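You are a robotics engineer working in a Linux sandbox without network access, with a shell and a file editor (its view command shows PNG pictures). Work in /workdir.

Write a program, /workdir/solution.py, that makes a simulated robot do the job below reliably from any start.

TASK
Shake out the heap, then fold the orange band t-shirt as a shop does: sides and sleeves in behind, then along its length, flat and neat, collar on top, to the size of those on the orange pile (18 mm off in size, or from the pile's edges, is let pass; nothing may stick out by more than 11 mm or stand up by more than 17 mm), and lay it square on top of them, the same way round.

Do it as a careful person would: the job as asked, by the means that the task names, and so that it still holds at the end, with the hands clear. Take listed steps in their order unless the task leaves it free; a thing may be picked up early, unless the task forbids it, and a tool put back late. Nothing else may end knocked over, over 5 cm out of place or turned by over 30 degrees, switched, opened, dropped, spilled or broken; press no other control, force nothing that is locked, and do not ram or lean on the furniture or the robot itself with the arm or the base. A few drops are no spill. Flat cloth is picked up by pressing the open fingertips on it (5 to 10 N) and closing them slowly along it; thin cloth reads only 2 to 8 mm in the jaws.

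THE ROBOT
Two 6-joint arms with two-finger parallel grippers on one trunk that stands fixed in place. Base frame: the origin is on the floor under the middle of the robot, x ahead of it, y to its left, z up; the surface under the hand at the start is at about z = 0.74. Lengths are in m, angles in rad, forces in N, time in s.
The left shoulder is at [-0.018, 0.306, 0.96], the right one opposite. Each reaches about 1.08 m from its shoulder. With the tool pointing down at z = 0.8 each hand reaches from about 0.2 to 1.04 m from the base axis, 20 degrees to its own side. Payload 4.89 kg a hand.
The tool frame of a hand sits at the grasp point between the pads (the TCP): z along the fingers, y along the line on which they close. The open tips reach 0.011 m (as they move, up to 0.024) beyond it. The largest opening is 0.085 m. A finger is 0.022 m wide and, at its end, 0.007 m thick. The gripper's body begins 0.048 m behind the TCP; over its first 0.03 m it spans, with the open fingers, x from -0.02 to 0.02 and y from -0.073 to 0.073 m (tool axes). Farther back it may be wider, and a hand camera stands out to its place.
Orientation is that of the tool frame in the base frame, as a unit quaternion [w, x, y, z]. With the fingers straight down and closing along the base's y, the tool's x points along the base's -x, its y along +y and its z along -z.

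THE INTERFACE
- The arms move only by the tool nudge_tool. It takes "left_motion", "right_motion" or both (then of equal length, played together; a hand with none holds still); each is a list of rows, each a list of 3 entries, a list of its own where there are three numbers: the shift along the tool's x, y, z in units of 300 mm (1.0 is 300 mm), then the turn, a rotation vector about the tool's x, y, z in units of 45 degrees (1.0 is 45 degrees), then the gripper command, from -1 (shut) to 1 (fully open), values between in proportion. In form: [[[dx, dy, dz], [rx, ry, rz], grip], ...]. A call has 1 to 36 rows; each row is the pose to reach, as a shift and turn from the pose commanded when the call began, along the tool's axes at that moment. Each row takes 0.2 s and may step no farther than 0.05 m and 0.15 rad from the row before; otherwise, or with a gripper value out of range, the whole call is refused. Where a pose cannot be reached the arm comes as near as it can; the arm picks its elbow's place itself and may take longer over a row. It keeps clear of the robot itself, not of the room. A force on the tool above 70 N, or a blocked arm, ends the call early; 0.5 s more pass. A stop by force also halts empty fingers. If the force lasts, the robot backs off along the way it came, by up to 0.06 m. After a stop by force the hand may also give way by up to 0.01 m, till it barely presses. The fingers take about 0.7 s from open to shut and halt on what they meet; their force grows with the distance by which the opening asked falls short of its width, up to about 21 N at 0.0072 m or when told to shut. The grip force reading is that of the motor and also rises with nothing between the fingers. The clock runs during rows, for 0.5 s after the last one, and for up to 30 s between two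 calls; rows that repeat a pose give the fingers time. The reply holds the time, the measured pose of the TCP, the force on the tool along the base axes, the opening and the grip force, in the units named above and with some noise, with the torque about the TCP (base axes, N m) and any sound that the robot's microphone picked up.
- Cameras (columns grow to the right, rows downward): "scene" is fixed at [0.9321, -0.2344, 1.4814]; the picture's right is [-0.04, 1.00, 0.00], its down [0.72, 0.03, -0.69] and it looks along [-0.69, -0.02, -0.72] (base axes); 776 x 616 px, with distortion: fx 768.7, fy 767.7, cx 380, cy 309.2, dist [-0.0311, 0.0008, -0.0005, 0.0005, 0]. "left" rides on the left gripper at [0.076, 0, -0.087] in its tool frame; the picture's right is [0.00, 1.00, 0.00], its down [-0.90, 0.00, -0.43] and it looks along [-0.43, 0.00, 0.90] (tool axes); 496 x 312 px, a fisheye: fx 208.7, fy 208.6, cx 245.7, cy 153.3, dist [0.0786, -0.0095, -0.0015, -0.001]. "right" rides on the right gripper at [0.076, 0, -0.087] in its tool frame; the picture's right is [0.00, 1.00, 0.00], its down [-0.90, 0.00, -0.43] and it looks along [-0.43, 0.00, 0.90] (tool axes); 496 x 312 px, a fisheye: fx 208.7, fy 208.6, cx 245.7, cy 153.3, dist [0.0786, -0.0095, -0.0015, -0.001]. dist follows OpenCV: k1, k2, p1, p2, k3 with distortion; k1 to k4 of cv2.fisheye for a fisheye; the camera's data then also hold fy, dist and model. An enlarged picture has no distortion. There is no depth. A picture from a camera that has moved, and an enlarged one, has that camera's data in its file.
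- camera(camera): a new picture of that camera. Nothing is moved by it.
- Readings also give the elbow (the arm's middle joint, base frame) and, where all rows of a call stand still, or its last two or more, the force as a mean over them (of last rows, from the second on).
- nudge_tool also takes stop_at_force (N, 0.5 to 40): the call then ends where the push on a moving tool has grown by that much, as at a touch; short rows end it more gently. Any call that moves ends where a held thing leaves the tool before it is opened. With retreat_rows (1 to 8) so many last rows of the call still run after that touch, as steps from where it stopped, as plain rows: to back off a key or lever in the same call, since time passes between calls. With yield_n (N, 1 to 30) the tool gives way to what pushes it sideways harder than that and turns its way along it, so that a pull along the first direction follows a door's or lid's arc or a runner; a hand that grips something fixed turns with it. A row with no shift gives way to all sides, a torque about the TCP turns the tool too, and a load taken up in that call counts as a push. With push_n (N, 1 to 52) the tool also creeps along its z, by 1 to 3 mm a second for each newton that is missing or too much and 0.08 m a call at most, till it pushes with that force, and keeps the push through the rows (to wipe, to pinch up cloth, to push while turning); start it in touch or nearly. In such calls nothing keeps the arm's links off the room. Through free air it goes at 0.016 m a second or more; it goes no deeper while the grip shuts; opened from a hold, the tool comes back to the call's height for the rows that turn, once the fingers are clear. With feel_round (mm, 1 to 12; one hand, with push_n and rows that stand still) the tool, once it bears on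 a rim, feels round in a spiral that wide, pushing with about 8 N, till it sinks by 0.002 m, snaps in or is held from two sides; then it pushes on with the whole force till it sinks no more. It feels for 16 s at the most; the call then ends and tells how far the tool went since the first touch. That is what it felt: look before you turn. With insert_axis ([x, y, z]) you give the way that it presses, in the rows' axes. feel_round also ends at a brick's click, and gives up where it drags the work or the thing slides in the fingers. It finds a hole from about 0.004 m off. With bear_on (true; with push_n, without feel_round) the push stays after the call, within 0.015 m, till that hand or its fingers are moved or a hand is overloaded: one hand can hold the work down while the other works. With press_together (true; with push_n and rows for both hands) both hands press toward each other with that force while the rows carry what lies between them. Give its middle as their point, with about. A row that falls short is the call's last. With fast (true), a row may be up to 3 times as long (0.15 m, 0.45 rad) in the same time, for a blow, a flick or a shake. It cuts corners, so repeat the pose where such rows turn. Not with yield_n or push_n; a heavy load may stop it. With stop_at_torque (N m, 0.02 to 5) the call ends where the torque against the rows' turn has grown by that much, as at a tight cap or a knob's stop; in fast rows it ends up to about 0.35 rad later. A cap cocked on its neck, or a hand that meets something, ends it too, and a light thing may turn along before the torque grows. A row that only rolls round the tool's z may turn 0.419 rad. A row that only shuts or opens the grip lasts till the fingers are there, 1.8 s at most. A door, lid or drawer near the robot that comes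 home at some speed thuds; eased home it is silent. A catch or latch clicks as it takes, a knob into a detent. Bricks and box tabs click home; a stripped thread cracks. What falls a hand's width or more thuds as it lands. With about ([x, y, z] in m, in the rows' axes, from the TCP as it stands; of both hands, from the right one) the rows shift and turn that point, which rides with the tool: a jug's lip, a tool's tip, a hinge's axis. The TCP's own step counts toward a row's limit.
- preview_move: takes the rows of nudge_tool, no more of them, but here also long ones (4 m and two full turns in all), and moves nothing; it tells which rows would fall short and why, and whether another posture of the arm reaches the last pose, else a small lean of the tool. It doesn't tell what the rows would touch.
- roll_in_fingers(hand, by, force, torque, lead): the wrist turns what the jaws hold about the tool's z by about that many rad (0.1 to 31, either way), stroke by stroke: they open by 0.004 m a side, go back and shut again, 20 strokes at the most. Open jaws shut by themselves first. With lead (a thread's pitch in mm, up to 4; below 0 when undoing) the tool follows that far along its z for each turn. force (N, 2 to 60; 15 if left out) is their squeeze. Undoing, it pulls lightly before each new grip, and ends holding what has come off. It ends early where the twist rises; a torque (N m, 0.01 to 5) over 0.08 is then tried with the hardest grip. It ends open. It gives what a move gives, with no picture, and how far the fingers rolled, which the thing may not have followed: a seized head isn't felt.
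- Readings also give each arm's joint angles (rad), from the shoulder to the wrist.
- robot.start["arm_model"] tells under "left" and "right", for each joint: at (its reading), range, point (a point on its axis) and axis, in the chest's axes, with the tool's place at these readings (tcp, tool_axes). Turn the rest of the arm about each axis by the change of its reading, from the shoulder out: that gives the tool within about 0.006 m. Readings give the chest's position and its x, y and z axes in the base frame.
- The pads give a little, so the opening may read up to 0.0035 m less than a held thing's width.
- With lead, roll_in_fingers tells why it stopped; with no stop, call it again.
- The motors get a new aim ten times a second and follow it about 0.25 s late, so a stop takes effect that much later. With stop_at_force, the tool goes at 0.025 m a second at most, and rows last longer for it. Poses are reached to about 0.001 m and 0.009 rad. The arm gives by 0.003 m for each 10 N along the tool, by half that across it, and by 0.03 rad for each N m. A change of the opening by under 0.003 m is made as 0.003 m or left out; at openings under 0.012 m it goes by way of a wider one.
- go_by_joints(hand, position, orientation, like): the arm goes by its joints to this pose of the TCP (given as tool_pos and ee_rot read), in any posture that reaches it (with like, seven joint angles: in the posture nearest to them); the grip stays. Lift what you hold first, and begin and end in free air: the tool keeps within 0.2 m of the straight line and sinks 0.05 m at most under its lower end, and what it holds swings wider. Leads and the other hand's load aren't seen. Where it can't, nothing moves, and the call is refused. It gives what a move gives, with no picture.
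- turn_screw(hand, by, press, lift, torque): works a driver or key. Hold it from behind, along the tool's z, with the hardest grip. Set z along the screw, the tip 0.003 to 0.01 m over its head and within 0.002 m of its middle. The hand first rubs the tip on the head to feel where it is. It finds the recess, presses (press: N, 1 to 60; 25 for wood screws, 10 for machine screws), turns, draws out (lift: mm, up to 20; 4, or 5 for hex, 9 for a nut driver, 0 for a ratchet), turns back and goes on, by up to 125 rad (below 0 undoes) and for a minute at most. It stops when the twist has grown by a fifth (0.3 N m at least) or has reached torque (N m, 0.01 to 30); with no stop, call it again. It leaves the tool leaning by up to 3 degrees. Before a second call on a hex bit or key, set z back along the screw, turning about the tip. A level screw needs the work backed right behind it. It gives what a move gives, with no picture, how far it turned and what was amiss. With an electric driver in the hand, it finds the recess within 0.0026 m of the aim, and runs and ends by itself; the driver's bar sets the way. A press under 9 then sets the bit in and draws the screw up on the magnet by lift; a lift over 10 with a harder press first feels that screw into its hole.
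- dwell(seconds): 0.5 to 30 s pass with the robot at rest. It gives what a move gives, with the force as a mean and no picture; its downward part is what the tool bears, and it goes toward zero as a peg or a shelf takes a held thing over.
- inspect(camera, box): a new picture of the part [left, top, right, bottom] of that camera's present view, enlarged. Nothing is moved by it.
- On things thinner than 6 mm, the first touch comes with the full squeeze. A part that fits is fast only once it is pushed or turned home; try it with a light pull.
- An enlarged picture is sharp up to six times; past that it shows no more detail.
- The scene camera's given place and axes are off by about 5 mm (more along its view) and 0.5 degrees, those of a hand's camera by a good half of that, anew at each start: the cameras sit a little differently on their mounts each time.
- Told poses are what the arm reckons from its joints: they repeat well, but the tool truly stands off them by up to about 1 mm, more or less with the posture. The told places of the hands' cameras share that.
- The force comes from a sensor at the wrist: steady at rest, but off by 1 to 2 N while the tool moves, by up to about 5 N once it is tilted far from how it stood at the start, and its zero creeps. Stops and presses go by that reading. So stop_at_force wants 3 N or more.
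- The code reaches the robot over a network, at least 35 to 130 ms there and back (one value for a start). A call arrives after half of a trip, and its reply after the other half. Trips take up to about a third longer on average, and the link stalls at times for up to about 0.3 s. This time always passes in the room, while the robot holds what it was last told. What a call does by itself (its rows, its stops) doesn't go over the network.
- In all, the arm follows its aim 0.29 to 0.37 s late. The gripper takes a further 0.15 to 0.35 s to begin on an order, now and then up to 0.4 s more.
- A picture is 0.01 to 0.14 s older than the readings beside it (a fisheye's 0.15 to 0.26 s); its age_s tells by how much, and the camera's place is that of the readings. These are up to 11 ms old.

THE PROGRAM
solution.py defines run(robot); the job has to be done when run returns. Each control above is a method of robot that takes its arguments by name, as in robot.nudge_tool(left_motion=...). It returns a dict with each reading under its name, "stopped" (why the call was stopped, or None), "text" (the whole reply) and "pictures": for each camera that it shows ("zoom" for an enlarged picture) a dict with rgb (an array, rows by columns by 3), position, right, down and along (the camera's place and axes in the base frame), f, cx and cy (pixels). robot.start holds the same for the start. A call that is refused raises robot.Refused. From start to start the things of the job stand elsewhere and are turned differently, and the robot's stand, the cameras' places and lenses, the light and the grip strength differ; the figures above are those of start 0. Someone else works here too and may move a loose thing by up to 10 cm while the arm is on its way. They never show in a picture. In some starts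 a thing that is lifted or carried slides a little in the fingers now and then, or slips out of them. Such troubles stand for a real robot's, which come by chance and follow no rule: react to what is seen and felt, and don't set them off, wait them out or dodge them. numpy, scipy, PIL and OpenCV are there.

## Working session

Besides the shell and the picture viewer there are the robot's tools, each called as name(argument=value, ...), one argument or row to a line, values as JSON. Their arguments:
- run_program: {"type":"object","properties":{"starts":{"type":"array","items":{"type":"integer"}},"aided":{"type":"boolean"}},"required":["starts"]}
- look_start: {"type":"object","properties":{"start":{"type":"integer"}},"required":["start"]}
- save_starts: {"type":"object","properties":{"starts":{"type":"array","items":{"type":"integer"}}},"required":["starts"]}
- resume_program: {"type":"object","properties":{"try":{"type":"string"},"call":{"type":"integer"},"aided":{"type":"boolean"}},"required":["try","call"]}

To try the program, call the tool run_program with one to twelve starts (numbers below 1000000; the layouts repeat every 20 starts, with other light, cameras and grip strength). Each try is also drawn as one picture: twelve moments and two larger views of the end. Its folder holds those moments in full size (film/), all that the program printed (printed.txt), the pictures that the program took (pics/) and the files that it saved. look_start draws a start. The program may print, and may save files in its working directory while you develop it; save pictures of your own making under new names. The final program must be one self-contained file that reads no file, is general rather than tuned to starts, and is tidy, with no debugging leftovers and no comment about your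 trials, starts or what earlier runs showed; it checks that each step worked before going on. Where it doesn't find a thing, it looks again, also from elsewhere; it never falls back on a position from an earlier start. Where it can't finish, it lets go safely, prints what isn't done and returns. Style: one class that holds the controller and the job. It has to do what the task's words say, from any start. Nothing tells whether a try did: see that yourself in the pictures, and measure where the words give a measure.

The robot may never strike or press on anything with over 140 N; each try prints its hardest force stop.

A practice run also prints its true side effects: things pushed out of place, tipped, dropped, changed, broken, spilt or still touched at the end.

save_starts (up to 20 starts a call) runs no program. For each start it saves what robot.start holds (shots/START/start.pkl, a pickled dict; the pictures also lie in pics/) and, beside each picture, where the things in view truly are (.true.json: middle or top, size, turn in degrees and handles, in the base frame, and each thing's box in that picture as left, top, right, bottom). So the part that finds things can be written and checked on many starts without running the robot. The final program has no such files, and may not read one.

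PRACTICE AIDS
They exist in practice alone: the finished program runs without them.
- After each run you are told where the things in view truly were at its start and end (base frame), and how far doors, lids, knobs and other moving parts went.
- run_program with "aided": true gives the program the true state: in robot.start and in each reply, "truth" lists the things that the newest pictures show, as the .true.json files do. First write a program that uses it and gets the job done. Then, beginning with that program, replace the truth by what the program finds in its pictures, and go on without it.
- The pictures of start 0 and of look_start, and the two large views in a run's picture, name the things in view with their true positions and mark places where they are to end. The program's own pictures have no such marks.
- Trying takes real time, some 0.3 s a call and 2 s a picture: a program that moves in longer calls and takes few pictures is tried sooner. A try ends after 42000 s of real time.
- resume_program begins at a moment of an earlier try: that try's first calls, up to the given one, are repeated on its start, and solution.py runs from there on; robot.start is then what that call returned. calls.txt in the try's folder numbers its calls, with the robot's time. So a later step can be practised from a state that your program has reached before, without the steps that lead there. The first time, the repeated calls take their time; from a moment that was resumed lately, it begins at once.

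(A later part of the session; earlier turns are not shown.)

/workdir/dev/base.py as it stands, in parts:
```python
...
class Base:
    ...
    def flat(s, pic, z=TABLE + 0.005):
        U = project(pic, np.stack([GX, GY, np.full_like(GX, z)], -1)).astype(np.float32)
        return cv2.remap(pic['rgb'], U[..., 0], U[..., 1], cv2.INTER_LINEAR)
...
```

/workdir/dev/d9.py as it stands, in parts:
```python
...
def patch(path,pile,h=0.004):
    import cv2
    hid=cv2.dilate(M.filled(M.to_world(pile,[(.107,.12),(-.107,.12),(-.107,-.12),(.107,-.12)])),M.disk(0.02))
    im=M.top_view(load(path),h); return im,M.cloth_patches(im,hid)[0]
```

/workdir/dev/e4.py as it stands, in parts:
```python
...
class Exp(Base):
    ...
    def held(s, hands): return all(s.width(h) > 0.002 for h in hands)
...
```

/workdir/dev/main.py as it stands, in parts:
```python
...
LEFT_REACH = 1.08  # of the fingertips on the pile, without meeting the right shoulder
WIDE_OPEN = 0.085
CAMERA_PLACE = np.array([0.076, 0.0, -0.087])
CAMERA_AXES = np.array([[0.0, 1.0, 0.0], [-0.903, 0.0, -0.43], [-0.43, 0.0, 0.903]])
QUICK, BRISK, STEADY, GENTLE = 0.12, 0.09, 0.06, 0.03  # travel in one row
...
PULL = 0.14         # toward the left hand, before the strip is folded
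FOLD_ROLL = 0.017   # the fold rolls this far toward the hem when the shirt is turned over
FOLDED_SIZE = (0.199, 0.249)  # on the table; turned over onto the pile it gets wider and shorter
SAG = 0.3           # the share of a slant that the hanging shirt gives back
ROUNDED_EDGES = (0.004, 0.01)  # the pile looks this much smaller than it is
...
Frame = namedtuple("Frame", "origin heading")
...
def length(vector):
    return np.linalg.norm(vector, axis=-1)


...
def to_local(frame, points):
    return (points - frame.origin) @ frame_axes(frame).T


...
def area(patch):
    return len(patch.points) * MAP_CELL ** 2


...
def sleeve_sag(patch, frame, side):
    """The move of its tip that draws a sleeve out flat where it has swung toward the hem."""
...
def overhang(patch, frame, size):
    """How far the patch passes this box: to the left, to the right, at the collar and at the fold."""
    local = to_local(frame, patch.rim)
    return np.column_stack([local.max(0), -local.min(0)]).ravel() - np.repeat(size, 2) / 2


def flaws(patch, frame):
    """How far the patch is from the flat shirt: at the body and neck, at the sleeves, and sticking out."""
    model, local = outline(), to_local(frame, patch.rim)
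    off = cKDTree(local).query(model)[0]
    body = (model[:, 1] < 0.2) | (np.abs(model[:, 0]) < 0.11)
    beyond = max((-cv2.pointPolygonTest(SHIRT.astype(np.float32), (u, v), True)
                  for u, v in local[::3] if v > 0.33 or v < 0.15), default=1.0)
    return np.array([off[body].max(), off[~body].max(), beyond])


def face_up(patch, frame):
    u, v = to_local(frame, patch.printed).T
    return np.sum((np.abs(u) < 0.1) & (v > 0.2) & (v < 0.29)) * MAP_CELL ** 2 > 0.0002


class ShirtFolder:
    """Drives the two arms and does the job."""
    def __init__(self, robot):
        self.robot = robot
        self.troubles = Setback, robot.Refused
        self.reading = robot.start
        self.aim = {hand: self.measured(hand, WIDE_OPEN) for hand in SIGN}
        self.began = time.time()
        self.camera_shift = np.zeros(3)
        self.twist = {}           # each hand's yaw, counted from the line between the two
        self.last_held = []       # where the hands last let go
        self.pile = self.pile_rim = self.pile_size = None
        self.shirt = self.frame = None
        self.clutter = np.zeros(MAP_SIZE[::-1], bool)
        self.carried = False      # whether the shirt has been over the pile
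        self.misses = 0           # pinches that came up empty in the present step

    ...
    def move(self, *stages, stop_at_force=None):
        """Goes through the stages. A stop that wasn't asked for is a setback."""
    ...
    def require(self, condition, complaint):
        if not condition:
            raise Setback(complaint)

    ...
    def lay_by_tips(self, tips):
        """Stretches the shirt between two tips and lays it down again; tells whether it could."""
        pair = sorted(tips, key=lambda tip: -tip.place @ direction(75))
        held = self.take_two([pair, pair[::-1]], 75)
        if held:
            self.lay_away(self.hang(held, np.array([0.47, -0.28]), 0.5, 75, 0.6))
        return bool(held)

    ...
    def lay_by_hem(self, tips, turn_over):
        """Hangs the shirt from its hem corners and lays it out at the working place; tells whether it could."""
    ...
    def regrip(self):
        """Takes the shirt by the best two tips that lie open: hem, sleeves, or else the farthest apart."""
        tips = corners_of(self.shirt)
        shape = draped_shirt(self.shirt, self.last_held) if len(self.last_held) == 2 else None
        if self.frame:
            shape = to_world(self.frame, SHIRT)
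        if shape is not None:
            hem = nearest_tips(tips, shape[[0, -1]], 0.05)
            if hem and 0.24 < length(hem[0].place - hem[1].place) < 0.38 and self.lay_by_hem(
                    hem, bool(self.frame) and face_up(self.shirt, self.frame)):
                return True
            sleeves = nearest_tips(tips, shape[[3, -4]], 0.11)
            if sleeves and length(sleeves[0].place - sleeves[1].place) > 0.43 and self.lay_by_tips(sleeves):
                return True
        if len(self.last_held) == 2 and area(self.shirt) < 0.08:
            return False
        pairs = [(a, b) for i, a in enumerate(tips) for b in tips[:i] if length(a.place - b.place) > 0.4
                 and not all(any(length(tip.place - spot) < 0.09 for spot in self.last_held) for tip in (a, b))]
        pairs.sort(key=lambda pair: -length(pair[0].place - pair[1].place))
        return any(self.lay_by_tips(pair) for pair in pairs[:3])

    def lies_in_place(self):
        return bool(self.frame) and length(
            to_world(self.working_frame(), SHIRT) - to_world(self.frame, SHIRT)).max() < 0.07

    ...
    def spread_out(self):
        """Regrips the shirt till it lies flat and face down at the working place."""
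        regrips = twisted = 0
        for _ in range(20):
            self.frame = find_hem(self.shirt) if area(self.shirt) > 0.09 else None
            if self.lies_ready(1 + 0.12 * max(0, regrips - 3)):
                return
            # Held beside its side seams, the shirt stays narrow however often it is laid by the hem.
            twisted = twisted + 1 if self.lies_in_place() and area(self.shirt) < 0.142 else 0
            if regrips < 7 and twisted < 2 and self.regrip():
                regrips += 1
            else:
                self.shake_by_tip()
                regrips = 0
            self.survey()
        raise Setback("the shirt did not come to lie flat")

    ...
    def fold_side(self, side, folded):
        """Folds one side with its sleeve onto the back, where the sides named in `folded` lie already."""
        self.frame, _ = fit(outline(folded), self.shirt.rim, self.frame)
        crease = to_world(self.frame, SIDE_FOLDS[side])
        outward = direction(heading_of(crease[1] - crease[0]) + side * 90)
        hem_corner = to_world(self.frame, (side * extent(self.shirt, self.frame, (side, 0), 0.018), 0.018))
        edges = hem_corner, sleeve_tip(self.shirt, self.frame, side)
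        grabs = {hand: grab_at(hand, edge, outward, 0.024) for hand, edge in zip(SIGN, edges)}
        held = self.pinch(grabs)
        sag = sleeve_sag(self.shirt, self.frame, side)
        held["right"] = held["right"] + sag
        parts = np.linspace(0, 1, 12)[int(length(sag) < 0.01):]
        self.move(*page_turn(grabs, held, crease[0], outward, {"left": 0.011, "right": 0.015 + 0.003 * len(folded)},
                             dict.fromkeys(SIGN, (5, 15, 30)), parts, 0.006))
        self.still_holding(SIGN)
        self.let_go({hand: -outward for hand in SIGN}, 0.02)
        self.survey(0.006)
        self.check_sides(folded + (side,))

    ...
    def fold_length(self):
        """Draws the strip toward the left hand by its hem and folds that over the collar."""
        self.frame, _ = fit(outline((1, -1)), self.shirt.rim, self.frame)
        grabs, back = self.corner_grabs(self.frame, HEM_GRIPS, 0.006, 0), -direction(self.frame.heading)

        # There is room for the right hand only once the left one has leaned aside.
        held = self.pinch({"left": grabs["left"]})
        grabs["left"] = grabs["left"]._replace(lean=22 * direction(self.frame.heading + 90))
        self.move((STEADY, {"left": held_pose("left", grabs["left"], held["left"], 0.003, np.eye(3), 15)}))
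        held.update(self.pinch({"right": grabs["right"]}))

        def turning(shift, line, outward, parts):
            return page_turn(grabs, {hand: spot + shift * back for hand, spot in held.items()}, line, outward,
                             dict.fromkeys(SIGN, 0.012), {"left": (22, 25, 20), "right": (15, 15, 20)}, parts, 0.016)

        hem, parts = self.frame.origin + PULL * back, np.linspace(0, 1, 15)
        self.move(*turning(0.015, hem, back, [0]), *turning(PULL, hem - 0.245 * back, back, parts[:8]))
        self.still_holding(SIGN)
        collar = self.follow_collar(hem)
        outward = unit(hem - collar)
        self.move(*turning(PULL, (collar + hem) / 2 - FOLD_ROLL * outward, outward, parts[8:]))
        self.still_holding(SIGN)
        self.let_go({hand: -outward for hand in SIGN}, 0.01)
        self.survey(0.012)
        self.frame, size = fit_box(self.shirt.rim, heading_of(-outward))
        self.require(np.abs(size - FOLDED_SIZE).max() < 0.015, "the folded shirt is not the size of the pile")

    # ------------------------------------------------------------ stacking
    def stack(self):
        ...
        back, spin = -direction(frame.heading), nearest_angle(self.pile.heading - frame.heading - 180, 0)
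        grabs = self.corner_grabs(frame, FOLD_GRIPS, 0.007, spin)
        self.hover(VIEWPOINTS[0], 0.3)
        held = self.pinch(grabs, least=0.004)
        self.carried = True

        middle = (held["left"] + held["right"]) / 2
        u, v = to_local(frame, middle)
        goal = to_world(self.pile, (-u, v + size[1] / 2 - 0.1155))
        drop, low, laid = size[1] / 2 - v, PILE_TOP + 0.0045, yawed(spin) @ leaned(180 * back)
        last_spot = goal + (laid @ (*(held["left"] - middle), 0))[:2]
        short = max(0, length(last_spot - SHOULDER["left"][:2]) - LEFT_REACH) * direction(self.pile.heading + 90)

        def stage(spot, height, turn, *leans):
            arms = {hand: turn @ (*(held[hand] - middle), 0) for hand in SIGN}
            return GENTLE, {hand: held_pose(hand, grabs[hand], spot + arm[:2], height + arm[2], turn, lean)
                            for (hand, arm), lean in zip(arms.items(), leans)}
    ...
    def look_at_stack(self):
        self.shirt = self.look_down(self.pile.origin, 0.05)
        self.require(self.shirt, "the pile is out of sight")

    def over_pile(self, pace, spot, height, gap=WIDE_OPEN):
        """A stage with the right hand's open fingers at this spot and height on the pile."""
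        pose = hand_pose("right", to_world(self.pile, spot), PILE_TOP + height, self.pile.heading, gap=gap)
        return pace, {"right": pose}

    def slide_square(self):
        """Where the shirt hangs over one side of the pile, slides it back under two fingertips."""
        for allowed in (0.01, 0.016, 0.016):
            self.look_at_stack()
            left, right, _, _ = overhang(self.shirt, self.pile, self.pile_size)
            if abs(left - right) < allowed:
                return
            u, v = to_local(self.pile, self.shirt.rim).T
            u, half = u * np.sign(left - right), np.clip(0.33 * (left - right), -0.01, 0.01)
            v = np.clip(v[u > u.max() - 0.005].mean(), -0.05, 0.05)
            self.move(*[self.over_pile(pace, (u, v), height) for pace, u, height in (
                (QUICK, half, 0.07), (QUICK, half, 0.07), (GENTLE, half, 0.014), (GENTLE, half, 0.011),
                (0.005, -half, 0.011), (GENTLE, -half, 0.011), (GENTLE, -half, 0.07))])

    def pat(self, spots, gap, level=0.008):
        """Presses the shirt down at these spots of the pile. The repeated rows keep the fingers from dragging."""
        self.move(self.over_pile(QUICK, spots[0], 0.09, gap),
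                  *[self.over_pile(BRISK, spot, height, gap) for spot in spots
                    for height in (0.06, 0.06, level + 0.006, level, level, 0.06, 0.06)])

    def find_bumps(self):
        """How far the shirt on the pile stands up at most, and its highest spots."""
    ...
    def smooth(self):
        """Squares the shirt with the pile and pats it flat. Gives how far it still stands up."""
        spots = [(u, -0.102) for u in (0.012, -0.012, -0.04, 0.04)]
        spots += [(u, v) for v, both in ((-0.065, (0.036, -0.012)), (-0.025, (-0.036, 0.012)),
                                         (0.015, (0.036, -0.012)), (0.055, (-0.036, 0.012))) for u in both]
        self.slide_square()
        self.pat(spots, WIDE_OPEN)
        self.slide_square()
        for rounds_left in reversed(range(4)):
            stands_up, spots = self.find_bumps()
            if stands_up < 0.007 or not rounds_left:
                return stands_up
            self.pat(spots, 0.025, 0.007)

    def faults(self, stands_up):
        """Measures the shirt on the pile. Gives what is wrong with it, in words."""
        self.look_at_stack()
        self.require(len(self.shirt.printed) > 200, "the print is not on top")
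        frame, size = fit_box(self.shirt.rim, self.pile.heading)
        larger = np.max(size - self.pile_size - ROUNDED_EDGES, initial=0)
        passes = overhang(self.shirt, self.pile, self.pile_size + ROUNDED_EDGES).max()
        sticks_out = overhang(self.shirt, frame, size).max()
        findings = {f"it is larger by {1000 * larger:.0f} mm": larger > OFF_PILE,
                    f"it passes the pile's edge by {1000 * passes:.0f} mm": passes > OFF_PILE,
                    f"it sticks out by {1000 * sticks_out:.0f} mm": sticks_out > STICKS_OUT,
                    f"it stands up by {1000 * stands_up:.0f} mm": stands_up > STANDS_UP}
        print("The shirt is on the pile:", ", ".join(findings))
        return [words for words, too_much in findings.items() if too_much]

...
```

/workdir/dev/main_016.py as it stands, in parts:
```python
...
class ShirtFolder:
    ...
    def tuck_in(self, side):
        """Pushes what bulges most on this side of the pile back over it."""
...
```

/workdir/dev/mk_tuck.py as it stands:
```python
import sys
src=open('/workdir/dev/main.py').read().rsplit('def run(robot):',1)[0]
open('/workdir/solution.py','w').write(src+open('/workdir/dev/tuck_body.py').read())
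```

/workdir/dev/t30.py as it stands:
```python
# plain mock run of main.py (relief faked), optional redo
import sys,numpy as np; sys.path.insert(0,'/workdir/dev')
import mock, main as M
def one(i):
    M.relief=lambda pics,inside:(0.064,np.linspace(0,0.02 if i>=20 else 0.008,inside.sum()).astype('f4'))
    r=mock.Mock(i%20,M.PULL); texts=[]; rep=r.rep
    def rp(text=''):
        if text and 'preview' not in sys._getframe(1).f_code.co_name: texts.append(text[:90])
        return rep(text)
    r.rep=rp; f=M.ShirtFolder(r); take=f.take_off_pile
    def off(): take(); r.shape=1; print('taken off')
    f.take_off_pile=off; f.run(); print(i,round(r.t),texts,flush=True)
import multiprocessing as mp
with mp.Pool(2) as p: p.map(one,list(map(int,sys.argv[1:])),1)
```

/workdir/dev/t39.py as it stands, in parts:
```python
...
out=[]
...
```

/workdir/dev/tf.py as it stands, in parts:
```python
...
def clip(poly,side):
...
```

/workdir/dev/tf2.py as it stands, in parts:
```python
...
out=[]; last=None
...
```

```bash
cd /workdir && python3 - <<'EOF'
p='dev/main.py'; s=open(p).read()
def rep(a,b):
    global s
    assert s.count(a)==1,(s.count(a),a); s=s.replace(a,b)
rep("FOLD_ROLL = 0.017 ","FOLD_ROLL = 0.016 ")
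rep("FOLDED_SIZE = (0.199, 0.249)  # on the table; turned over onto the pile it gets wider and shorter\n",
    "FOLDED_SIZE = (0.203, 0.249)  # on the table\nWIDENING = 0.009    # turned over onto the pile, the shirt gets this much wider\n")
rep("v + size[1] / 2 - 0.1155))","v + size[1] / 2 - 0.1165))")
rep("""        self.require(np.abs(size - FOLDED_SIZE).max() < 0.015, "the folded shirt is not the size of the pile")
""","""        self.folded_width = size[0]
        self.require(np.all(np.abs(size - FOLDED_SIZE) < (0.013, 0.015)),
                     f"the folded shirt measures {1000 * size[0]:.0f} by {1000 * size[1]:.0f} mm")
""")
rep("""        self.shirt = self.frame = None
""","""        self.shirt = self.frame = self.folded_width = None
        self.seams_astray = False  # whether the side seams have wandered onto the front and back
""")
rep("""            if hem and 0.24 < length(hem[0].place - hem[1].place) < 0.38 and self.lay_by_hem(
                    hem, bool(self.frame) and face_up(self.shirt, self.frame)):
                return True
""","""            if (hem and not self.seams_astray and 0.24 < length(hem[0].place - hem[1].place) < 0.38
                    and self.lay_by_hem(hem, bool(self.frame) and face_up(self.shirt, self.frame))):
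                return True
""")
rep("""> 0.43 and self.lay_by_tips(sleeves):
                return True
""","""> 0.43 and self.lay_by_tips(sleeves):
                self.seams_astray = False
                return True
""")
rep("""        regrips = twisted = 0
""","""        regrips, self.seams_astray = 0, False
""")
rep("""            # Held beside its side seams, the shirt stays narrow however often it is laid by the hem.
            twisted = twisted + 1 if self.lies_in_place() and area(self.shirt) < 0.142 else 0
            if regrips < 7 and twisted < 2 and self.regrip():
""","""            # Held beside its side seams, the shirt stays narrow till it has been stretched by the sleeves.
            if not self.seams_astray and self.lies_in_place() and area(self.shirt) < 0.159:
                regrips, self.seams_astray = 0, True
            if regrips < 7 and self.regrip():
""")
rep("""        sag = sleeve_sag(self.shirt, self.frame, side)
        held["right"] = held["right"] + sag
        parts = np.linspace(0, 1, 12)[int(length(sag) < 0.01):]
""","""
        # A sleeve that sags is first drawn out. One that lies doubled back is carried less far.
        sag = sleeve_sag(self.shirt, self.frame, side)
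        slack = np.clip(0.2 * (0.26 - side * to_local(self.frame, edges[1])[0]), 0, 0.011)
        sags = length(sag) > 0.01
        held["right"] = held["right"] + (sag if sags else -slack * outward)
        parts = np.linspace(0, 1, 12)[0 if sags else 1:]
""")
rep("""    def slide_square(self):
""","""    def off_centre(self):
        \"\"\"By how much more the shirt passes the pile's left edge than its right one.\"\"\"
        left, right, _, _ = overhang(self.shirt, self.pile, self.pile_size)

        # An edge within the pile's doesn't show in the outline; the shirt's width tells where it lies.
        spare = self.folded_width + WIDENING - self.pile_size[0]
        if right < 0.001 < left:
            right = min(right, spare - left)
        elif left < 0.001 < right:
            left = min(left, spare - right)
        return left - right

    def slide_square(self):
""")
rep("""            left, right, _, _ = overhang(self.shirt, self.pile, self.pile_size)
            if abs(left - right) < allowed:
                return
            u, v = to_local(self.pile, self.shirt.rim).T
            u, half = u * np.sign(left - right), np.clip(0.33 * (left - right), -0.01, 0.01)
""","""            off = self.off_centre()
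            if abs(off) < allowed:
                return
            u, v = to_local(self.pile, self.shirt.rim).T
            u, half = u * np.sign(off), np.clip(0.33 * off, -0.01, 0.01)
""")
rep("""    def pat(self, spots""","""    def tuck_in(self):
        \"\"\"Where a corner of the hem shows beyond the collar, pushes it back in under it.\"\"\"
        for _ in range(3):
            self.look_at_stack()
            (u, tip), by = poking_corner(self.shirt, self.pile)
            if by < 0.008:
                return

            # The fingers come in low, under the drooping corner, and rise to clear the pile's edge.
            edge, end = self.pile_size[1] / 2 + 0.011, tip - by - 0.008
            start = max(tip, edge) + 0.015
            self.move(*[self.over_pile(pace, (u, v + FINGER_WIDTH / 2), height, 0.012) for pace, v, height in (
                (QUICK, start, 0.07), (QUICK, start, 0.07), (GENTLE, start, -0.01), (GENTLE, start, -0.01),
                (0.006, edge, -0.01), (0.006, edge - 0.004, 0.002), (0.006, end, 0.002), (0.006, end, 0.002),
                (0.01, start, 0.002), (0.01, start, 0.002), (GENTLE, start, 0.07))])

    def pat(self, spots""")
rep("WIDE_OPEN = 0.085\n","WIDE_OPEN, FINGER_WIDTH = 0.085, 0.022\n")
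rep("""def flaws(patch, frame):
""","""def poking_corner(patch, frame):
    \"\"\"The farthest place at the collar end of a folded shirt, and how far it passes the other side of that end.\"\"\"
    u, v = to_local(frame, patch.rim).T
    far_side = (u > 0) == (u[v.argmax()] > 0)
    return (u[far_side & (v > v.max() - 0.005)].mean(), v.max()), v.max() - v[~far_side].max(initial=0)


def flaws(patch, frame):
""")
rep("""        self.pat(spots, WIDE_OPEN)
        self.slide_square()
""","""        self.pat(spots, WIDE_OPEN)
        self.slide_square()
        self.tuck_in()
""")
rep('"""Squares the shirt with the pile and pats it flat. Gives how far it still stands up."""','"""Squares the shirt with the pile, tucks it in and pats it flat. Gives how far it still stands up."""')
rep("sticks_out = overhang(self.shirt, frame, size).max()","sticks_out = max(*overhang(self.shirt, frame, size), poking_corner(self.shirt, self.pile)[1])")
open(p,'w').write(s)
EOF
awk 'length>120' dev/main.py; python3 -m pyflakes dev/main.py 2>/dev/null; timeout 300 python3 dev/t30.py 0 6 23 2>&1 | tail -20
cat > dev/tuck_body.py <<'EOF'
def run(robot):
    f = ShirtFolder(robot)
    f.pile = Frame(np.array([0.438, -0.637]), 4.0)
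    f.pile_size = np.array([0.206, 0.23]); f.folded_width = 0.188
    look = f.look_at_stack
    def report():
        look()
        u, v = to_local(f.pile, f.shirt.rim).T
        print("top", [int(1000 * v[np.abs(u - a) < 0.006].max()) for a in np.arange(0.08, -0.085, -0.01)], int(1000 * v.min()), poking_corner(f.shirt, f.pile), f.off_centre())
    f.look_at_stack = report
    f.tuck_in()
    print(f.faults(f.find_bumps()[0]))
    global poking_corner
    real, fake = poking_corner, [((-0.05, 0.118), 0.0), ((-0.05, 0.118), 0.01)]
    f.look_at_stack = look
    poking_corner = lambda *a: fake.pop()
    f.tuck_in()
    poking_corner = real
    report()
    print(f.find_bumps())
EOF
python3 dev/mk_tuck.py
```

```text
The shirt is on the pile: it is larger by 0 mm, it passes the pile's edge by -6 mm, it sticks out by 0 mm, it stands up by 8 mm
Done.
0 175 []
The shirt is on the pile: it is larger by 0 mm, it passes the pile's edge by -5 mm, it sticks out by 1 mm, it stands up by 8 mm
Done.
6 186 []
The shirt is on the pile: it is larger by 0 mm, it passes the pile's edge by -6 mm, it sticks out by 1 mm, it stands up by 20 mm
Folding again: it stands up by 20 mm
taken off
The shirt is on the pile: it is larger by 0 mm, it passes the pile's edge by -6 mm, it sticks out by 1 mm, it stands up by 20 mm
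Folding again: it stands up by 20 mm
taken off
The shirt is on the pile: it is larger by 0 mm, it passes the pile's edge by -6 mm, it sticks out by 1 mm, it stands up by 20 mm
Not done, the shirt is not neatly on the pile: it stands up by 20 mm
23 562 []
```

resume_program(
  try="020_start467",
  call=135,
)

```text
start 467: the program ran to its end; ended at 295 s after 32 calls; force stops 0; side effects: none; picture: runs/022_start467/film.png
truly, at the start (base frame, m): orange band t-shirt middle [0.502, -0.35, 0.775], its own corners (two of the hem, then the upper outer ends) [[0.582, -0.354, 0.742], [0.506, -0.373, 0.741], [0.485, -0.252, 0.741], [0.562, -0.423, 0.743]], the middle of its top edge [0.41, -0.297, 0.741], 17% lying open; folded orange t-shirt middle [0.44, -0.639, 0.771], turned -86.0 degrees; red patch lead middle [0.45, 0.046, 0.743]; folded orange t-shirt middle [0.451, -0.631, 0.75], turned -88.0 degrees; red patch plug middle [0.317, 0.031, 0.747], turned -100.0 degrees; red patch plug middle [0.317, 0.059, 0.747], turned -134.0 degrees
truly, at the end (base frame, m): orange band t-shirt middle [0.432, -0.641, 0.794], its own corners (two of the hem, then the upper outer ends) [[0.557, -0.607, 0.791], [0.551, -0.654, 0.788], [0.459, -0.702, 0.795], [0.447, -0.695, 0.801]], the middle of its top edge [0.543, -0.637, 0.8], 24% lying open; folded orange t-shirt middle [0.438, -0.637, 0.771], turned -86.0 degrees; folded orange t-shirt middle [0.448, -0.63, 0.75], turned -89.0 degrees; red patch lead middle [0.45, 0.046, 0.743]; red patch plug middle [0.317, 0.059, 0.747], turned -134.0 degrees; blue patch lead middle [0.451, -0.865, 0.743]; yellow patch plug middle [0.657, -0.781, 0.747], turned -101.0 degrees; red patch plug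 middle [0.317, 0.031, 0.747], turned -100.0 degrees; yellow patch plug middle [0.657, -0.809, 0.747], turned -167.0 degrees; blue patch plug middle [0.317, -0.851, 0.747], turned -116.0 degrees; green patch plug middle [0.657, -0.846, 0.747], turned -127.0 degrees; blue patch plug middle [0.317, -0.879, 0.747], turned -100.0 degrees; green patch plug middle [0.657, -0.874, 0.747], turned -100.0 degrees; yellow patch lead middle [0.791, -0.794, 0.743]
top [113, 120, 126, 127, 128, 132, 132, 117, 108, 111, 111, 110, 109, 112, 117, 117, 109] -115 ((np.float64(0.03364851538769669), np.float64(0.13212480311482158)), np.float64(0.014398107986538122)) -0.004045875477159275
top [113, 118, 120, 121, 122, 122, 120, 111, 108, 111, 113, 110, 111, 112, 117, 117, 109] -115 ((np.float64(0.043661091204543374), np.float64(0.12298624029715285)), np.float64(0.005259545168869395)) -0.0045200335957439886
top [113, 118, 120, 121, 122, 122, 120, 111, 109, 113, 113, 110, 111, 112, 117, 117, 109] -115 ((np.float64(0.043661091204543374), np.float64(0.12298624029715285)), np.float64(0.005259545168869395)) -0.00438052064825574
The shirt is on the pile: it is larger by 0 mm, it passes the pile's edge by 3 mm, it sticks out by 5 mm, it stands up by 8 mm
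[]
top [113, 118, 120, 121, 122, 122, 120, 111, 108, 109, 110, 108, 109, 109, 111, 111, 107] -115 ((np.float64(0.043661091204543374), np.float64(0.12298624029715285)), np.float64(0.011105416522940087)) -0.004324901372135773
(np.float32(0.0075), [array([-0.04660648, -0.00726881]), array([-0.02234397,  0.0184864 ])])
```

```bash
cd /workdir && ls runs | tail -2 && python3 dev/t39.py $(ls runs | tail -1)
```

```text
021_start467
022_start467
```

View /workdir/dev/o.png

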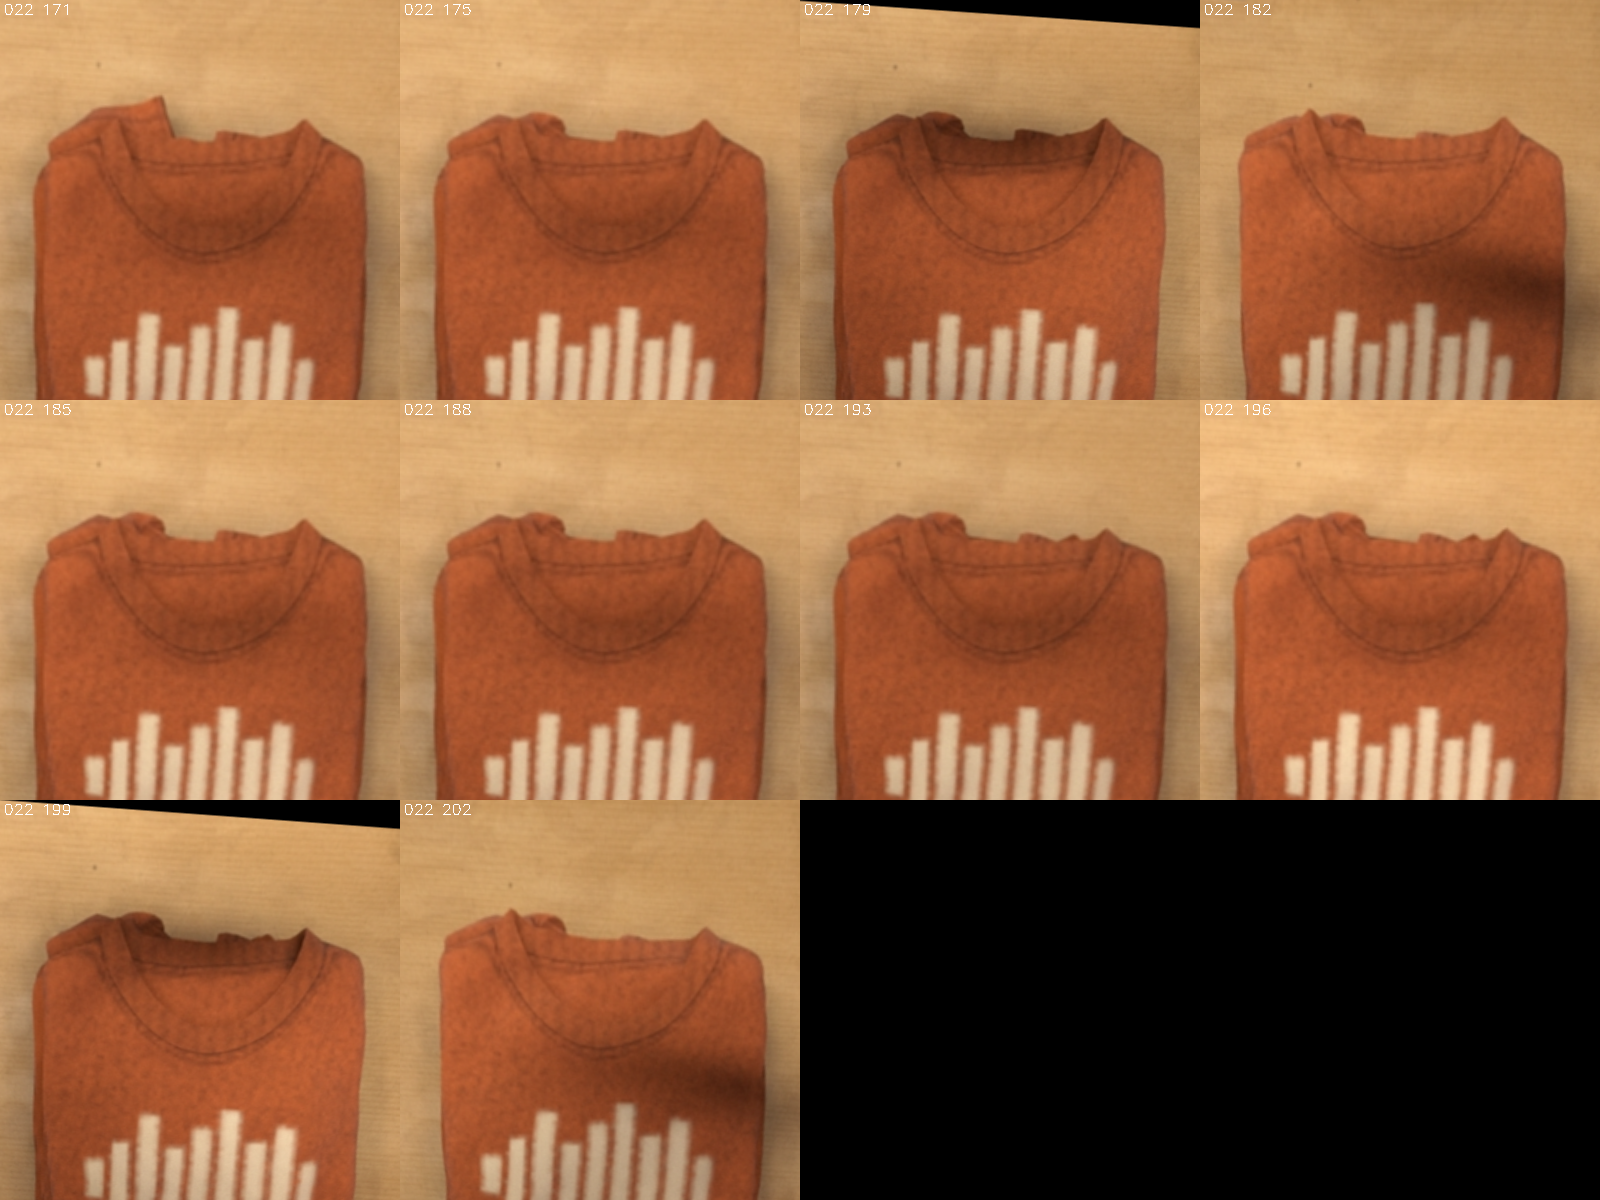

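```bash
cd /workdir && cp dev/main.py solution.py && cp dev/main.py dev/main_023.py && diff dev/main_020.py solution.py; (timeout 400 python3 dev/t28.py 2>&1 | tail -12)
```

```text
23c23
< WIDE_OPEN = 0.085
---
> WIDE_OPEN, FINGER_WIDTH = 0.085, 0.022
58,59c58,60
< FOLD_ROLL = 0.017   # the fold rolls this far toward the hem when the shirt is turned over
< FOLDED_SIZE = (0.199, 0.249)  # on the table; turned over onto the pile it gets wider and shorter
---
> FOLD_ROLL = 0.016   # the fold rolls this far toward the hem when the shirt is turned over
> FOLDED_SIZE = (0.203, 0.249)  # on the table
> WIDENING = 0.009    # turned over onto the pile, the shirt gets this much wider
555a557,563
> def poking_corner(patch, frame):
>     """The farthest place at the collar end of a folded shirt, and how far it passes the other side of that end."""
>     u, v = to_local(frame, patch.rim).T
>     far_side = (u > 0) == (u[v.argmax()] > 0)
>     return (u[far_side & (v > v.max() - 0.005)].mean(), v.max()), v.max() - v[~far_side].max(initial=0)
> 
> 
584c592,593
<         self.shirt = self.frame = None
---
>         self.shirt = self.frame = self.folded_width = None
>         self.seams_astray = False  # whether the side seams have wandered onto the front and back
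937,938c946,947
<             if hem and 0.24 < length(hem[0].place - hem[1].place) < 0.38 and self.lay_by_hem(
<                     hem, bool(self.frame) and face_up(self.shirt, self.frame)):
---
>             if (hem and not self.seams_astray and 0.24 < length(hem[0].place - hem[1].place) < 0.38
>                     and self.lay_by_hem(hem, bool(self.frame) and face_up(self.shirt, self.frame))):
941a951
>                 self.seams_astray = False
960c970
<         regrips = twisted = 0
---
>         regrips, self.seams_astray = 0, False
965,967c975,978
<             # Held beside its side seams, the shirt stays narrow however often it is laid by the hem.
<             twisted = twisted + 1 if self.lies_in_place() and area(self.shirt) < 0.142 else 0
<             if regrips < 7 and twisted < 2 and self.regrip():
---
>             # Held beside its side seams, the shirt stays narrow till it has been stretched by the sleeves.
>             if not self.seams_astray and self.lies_in_place() and area(self.shirt) < 0.159:
>                 regrips, self.seams_astray = 0, True
>             if regrips < 7 and self.regrip():
985a997,998
> 
>         # A sleeve that sags is first drawn out. One that lies doubled back is carried less far.
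987,988c1000,1003
<         held["right"] = held["right"] + sag
<         parts = np.linspace(0, 1, 12)[int(length(sag) < 0.01):]
---
>         slack = np.clip(0.2 * (0.26 - side * to_local(self.frame, edges[1])[0]), 0, 0.011)
>         sags = length(sag) > 0.01
>         held["right"] = held["right"] + (sag if sags else -slack * outward)
>         parts = np.linspace(0, 1, 12)[0 if sags else 1:]
1053c1068,1070
<         self.require(np.abs(size - FOLDED_SIZE).max() < 0.015, "the folded shirt is not the size of the pile")
---
>         self.folded_width = size[0]
>         self.require(np.all(np.abs(size - FOLDED_SIZE) < (0.013, 0.015)),
>                      f"the folded shirt measures {1000 * size[0]:.0f} by {1000 * size[1]:.0f} mm")
1069c1086
<         goal = to_world(self.pile, (-u, v + size[1] / 2 - 0.1155))
---
>         goal = to_world(self.pile, (-u, v + size[1] / 2 - 0.1165))
1119a1137,1148
>     def off_centre(self):
>         """By how much more the shirt passes the pile's left edge than its right one."""
>         left, right, _, _ = overhang(self.shirt, self.pile, self.pile_size)
> 
>         # An edge within the pile's doesn't show in the outline; the shirt's width tells where it lies.
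>         spare = self.folded_width + WIDENING - self.pile_size[0]
>         if right < 0.001 < left:
>             right = min(right, spare - left)
>         elif left < 0.001 < right:
>             left = min(left, spare - right)
>         return left - right
> 
1124,1125c1153,1154
<             left, right, _, _ = overhang(self.shirt, self.pile, self.pile_size)
<             if abs(left - right) < allowed:
---
>             off = self.off_centre()
>             if abs(off) < allowed:
1128c1157
<             u, half = u * np.sign(left - right), np.clip(0.33 * (left - right), -0.01, 0.01)
---
>             u, half = u * np.sign(off), np.clip(0.33 * off, -0.01, 0.01)
1133a1163,1178
>     def tuck_in(self):
>         """Where a corner of the hem shows beyond the collar, pushes it back in under it."""
>         for _ in range(3):
>             self.look_at_stack()
>             (u, tip), by = poking_corner(self.shirt, self.pile)
>             if by < 0.008:
>                 return
> 
>             # The fingers come in low, under the drooping corner, and rise to clear the pile's edge.
>             edge, end = self.pile_size[1] / 2 + 0.011, tip - by - 0.008
>             start = max(tip, edge) + 0.015
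>             self.move(*[self.over_pile(pace, (u, v + FINGER_WIDTH / 2), height, 0.012) for pace, v, height in (
>                 (QUICK, start, 0.07), (QUICK, start, 0.07), (GENTLE, start, -0.01), (GENTLE, start, -0.01),
>                 (0.006, edge, -0.01), (0.006, edge - 0.004, 0.002), (0.006, end, 0.002), (0.006, end, 0.002),
>                 (0.01, start, 0.002), (0.01, start, 0.002), (GENTLE, start, 0.07))])
> 
1157c1202
<         """Squares the shirt with the pile and pats it flat. Gives how far it still stands up."""
---
>         """Squares the shirt with the pile, tucks it in and pats it flat. Gives how far it still stands up."""
1163a1209
>         self.tuck_in()
1177c1223
<         sticks_out = overhang(self.shirt, frame, size).max()
---
>         sticks_out = max(*overhang(self.shirt, frame, size), poking_corner(self.shirt, self.pile)[1])
```

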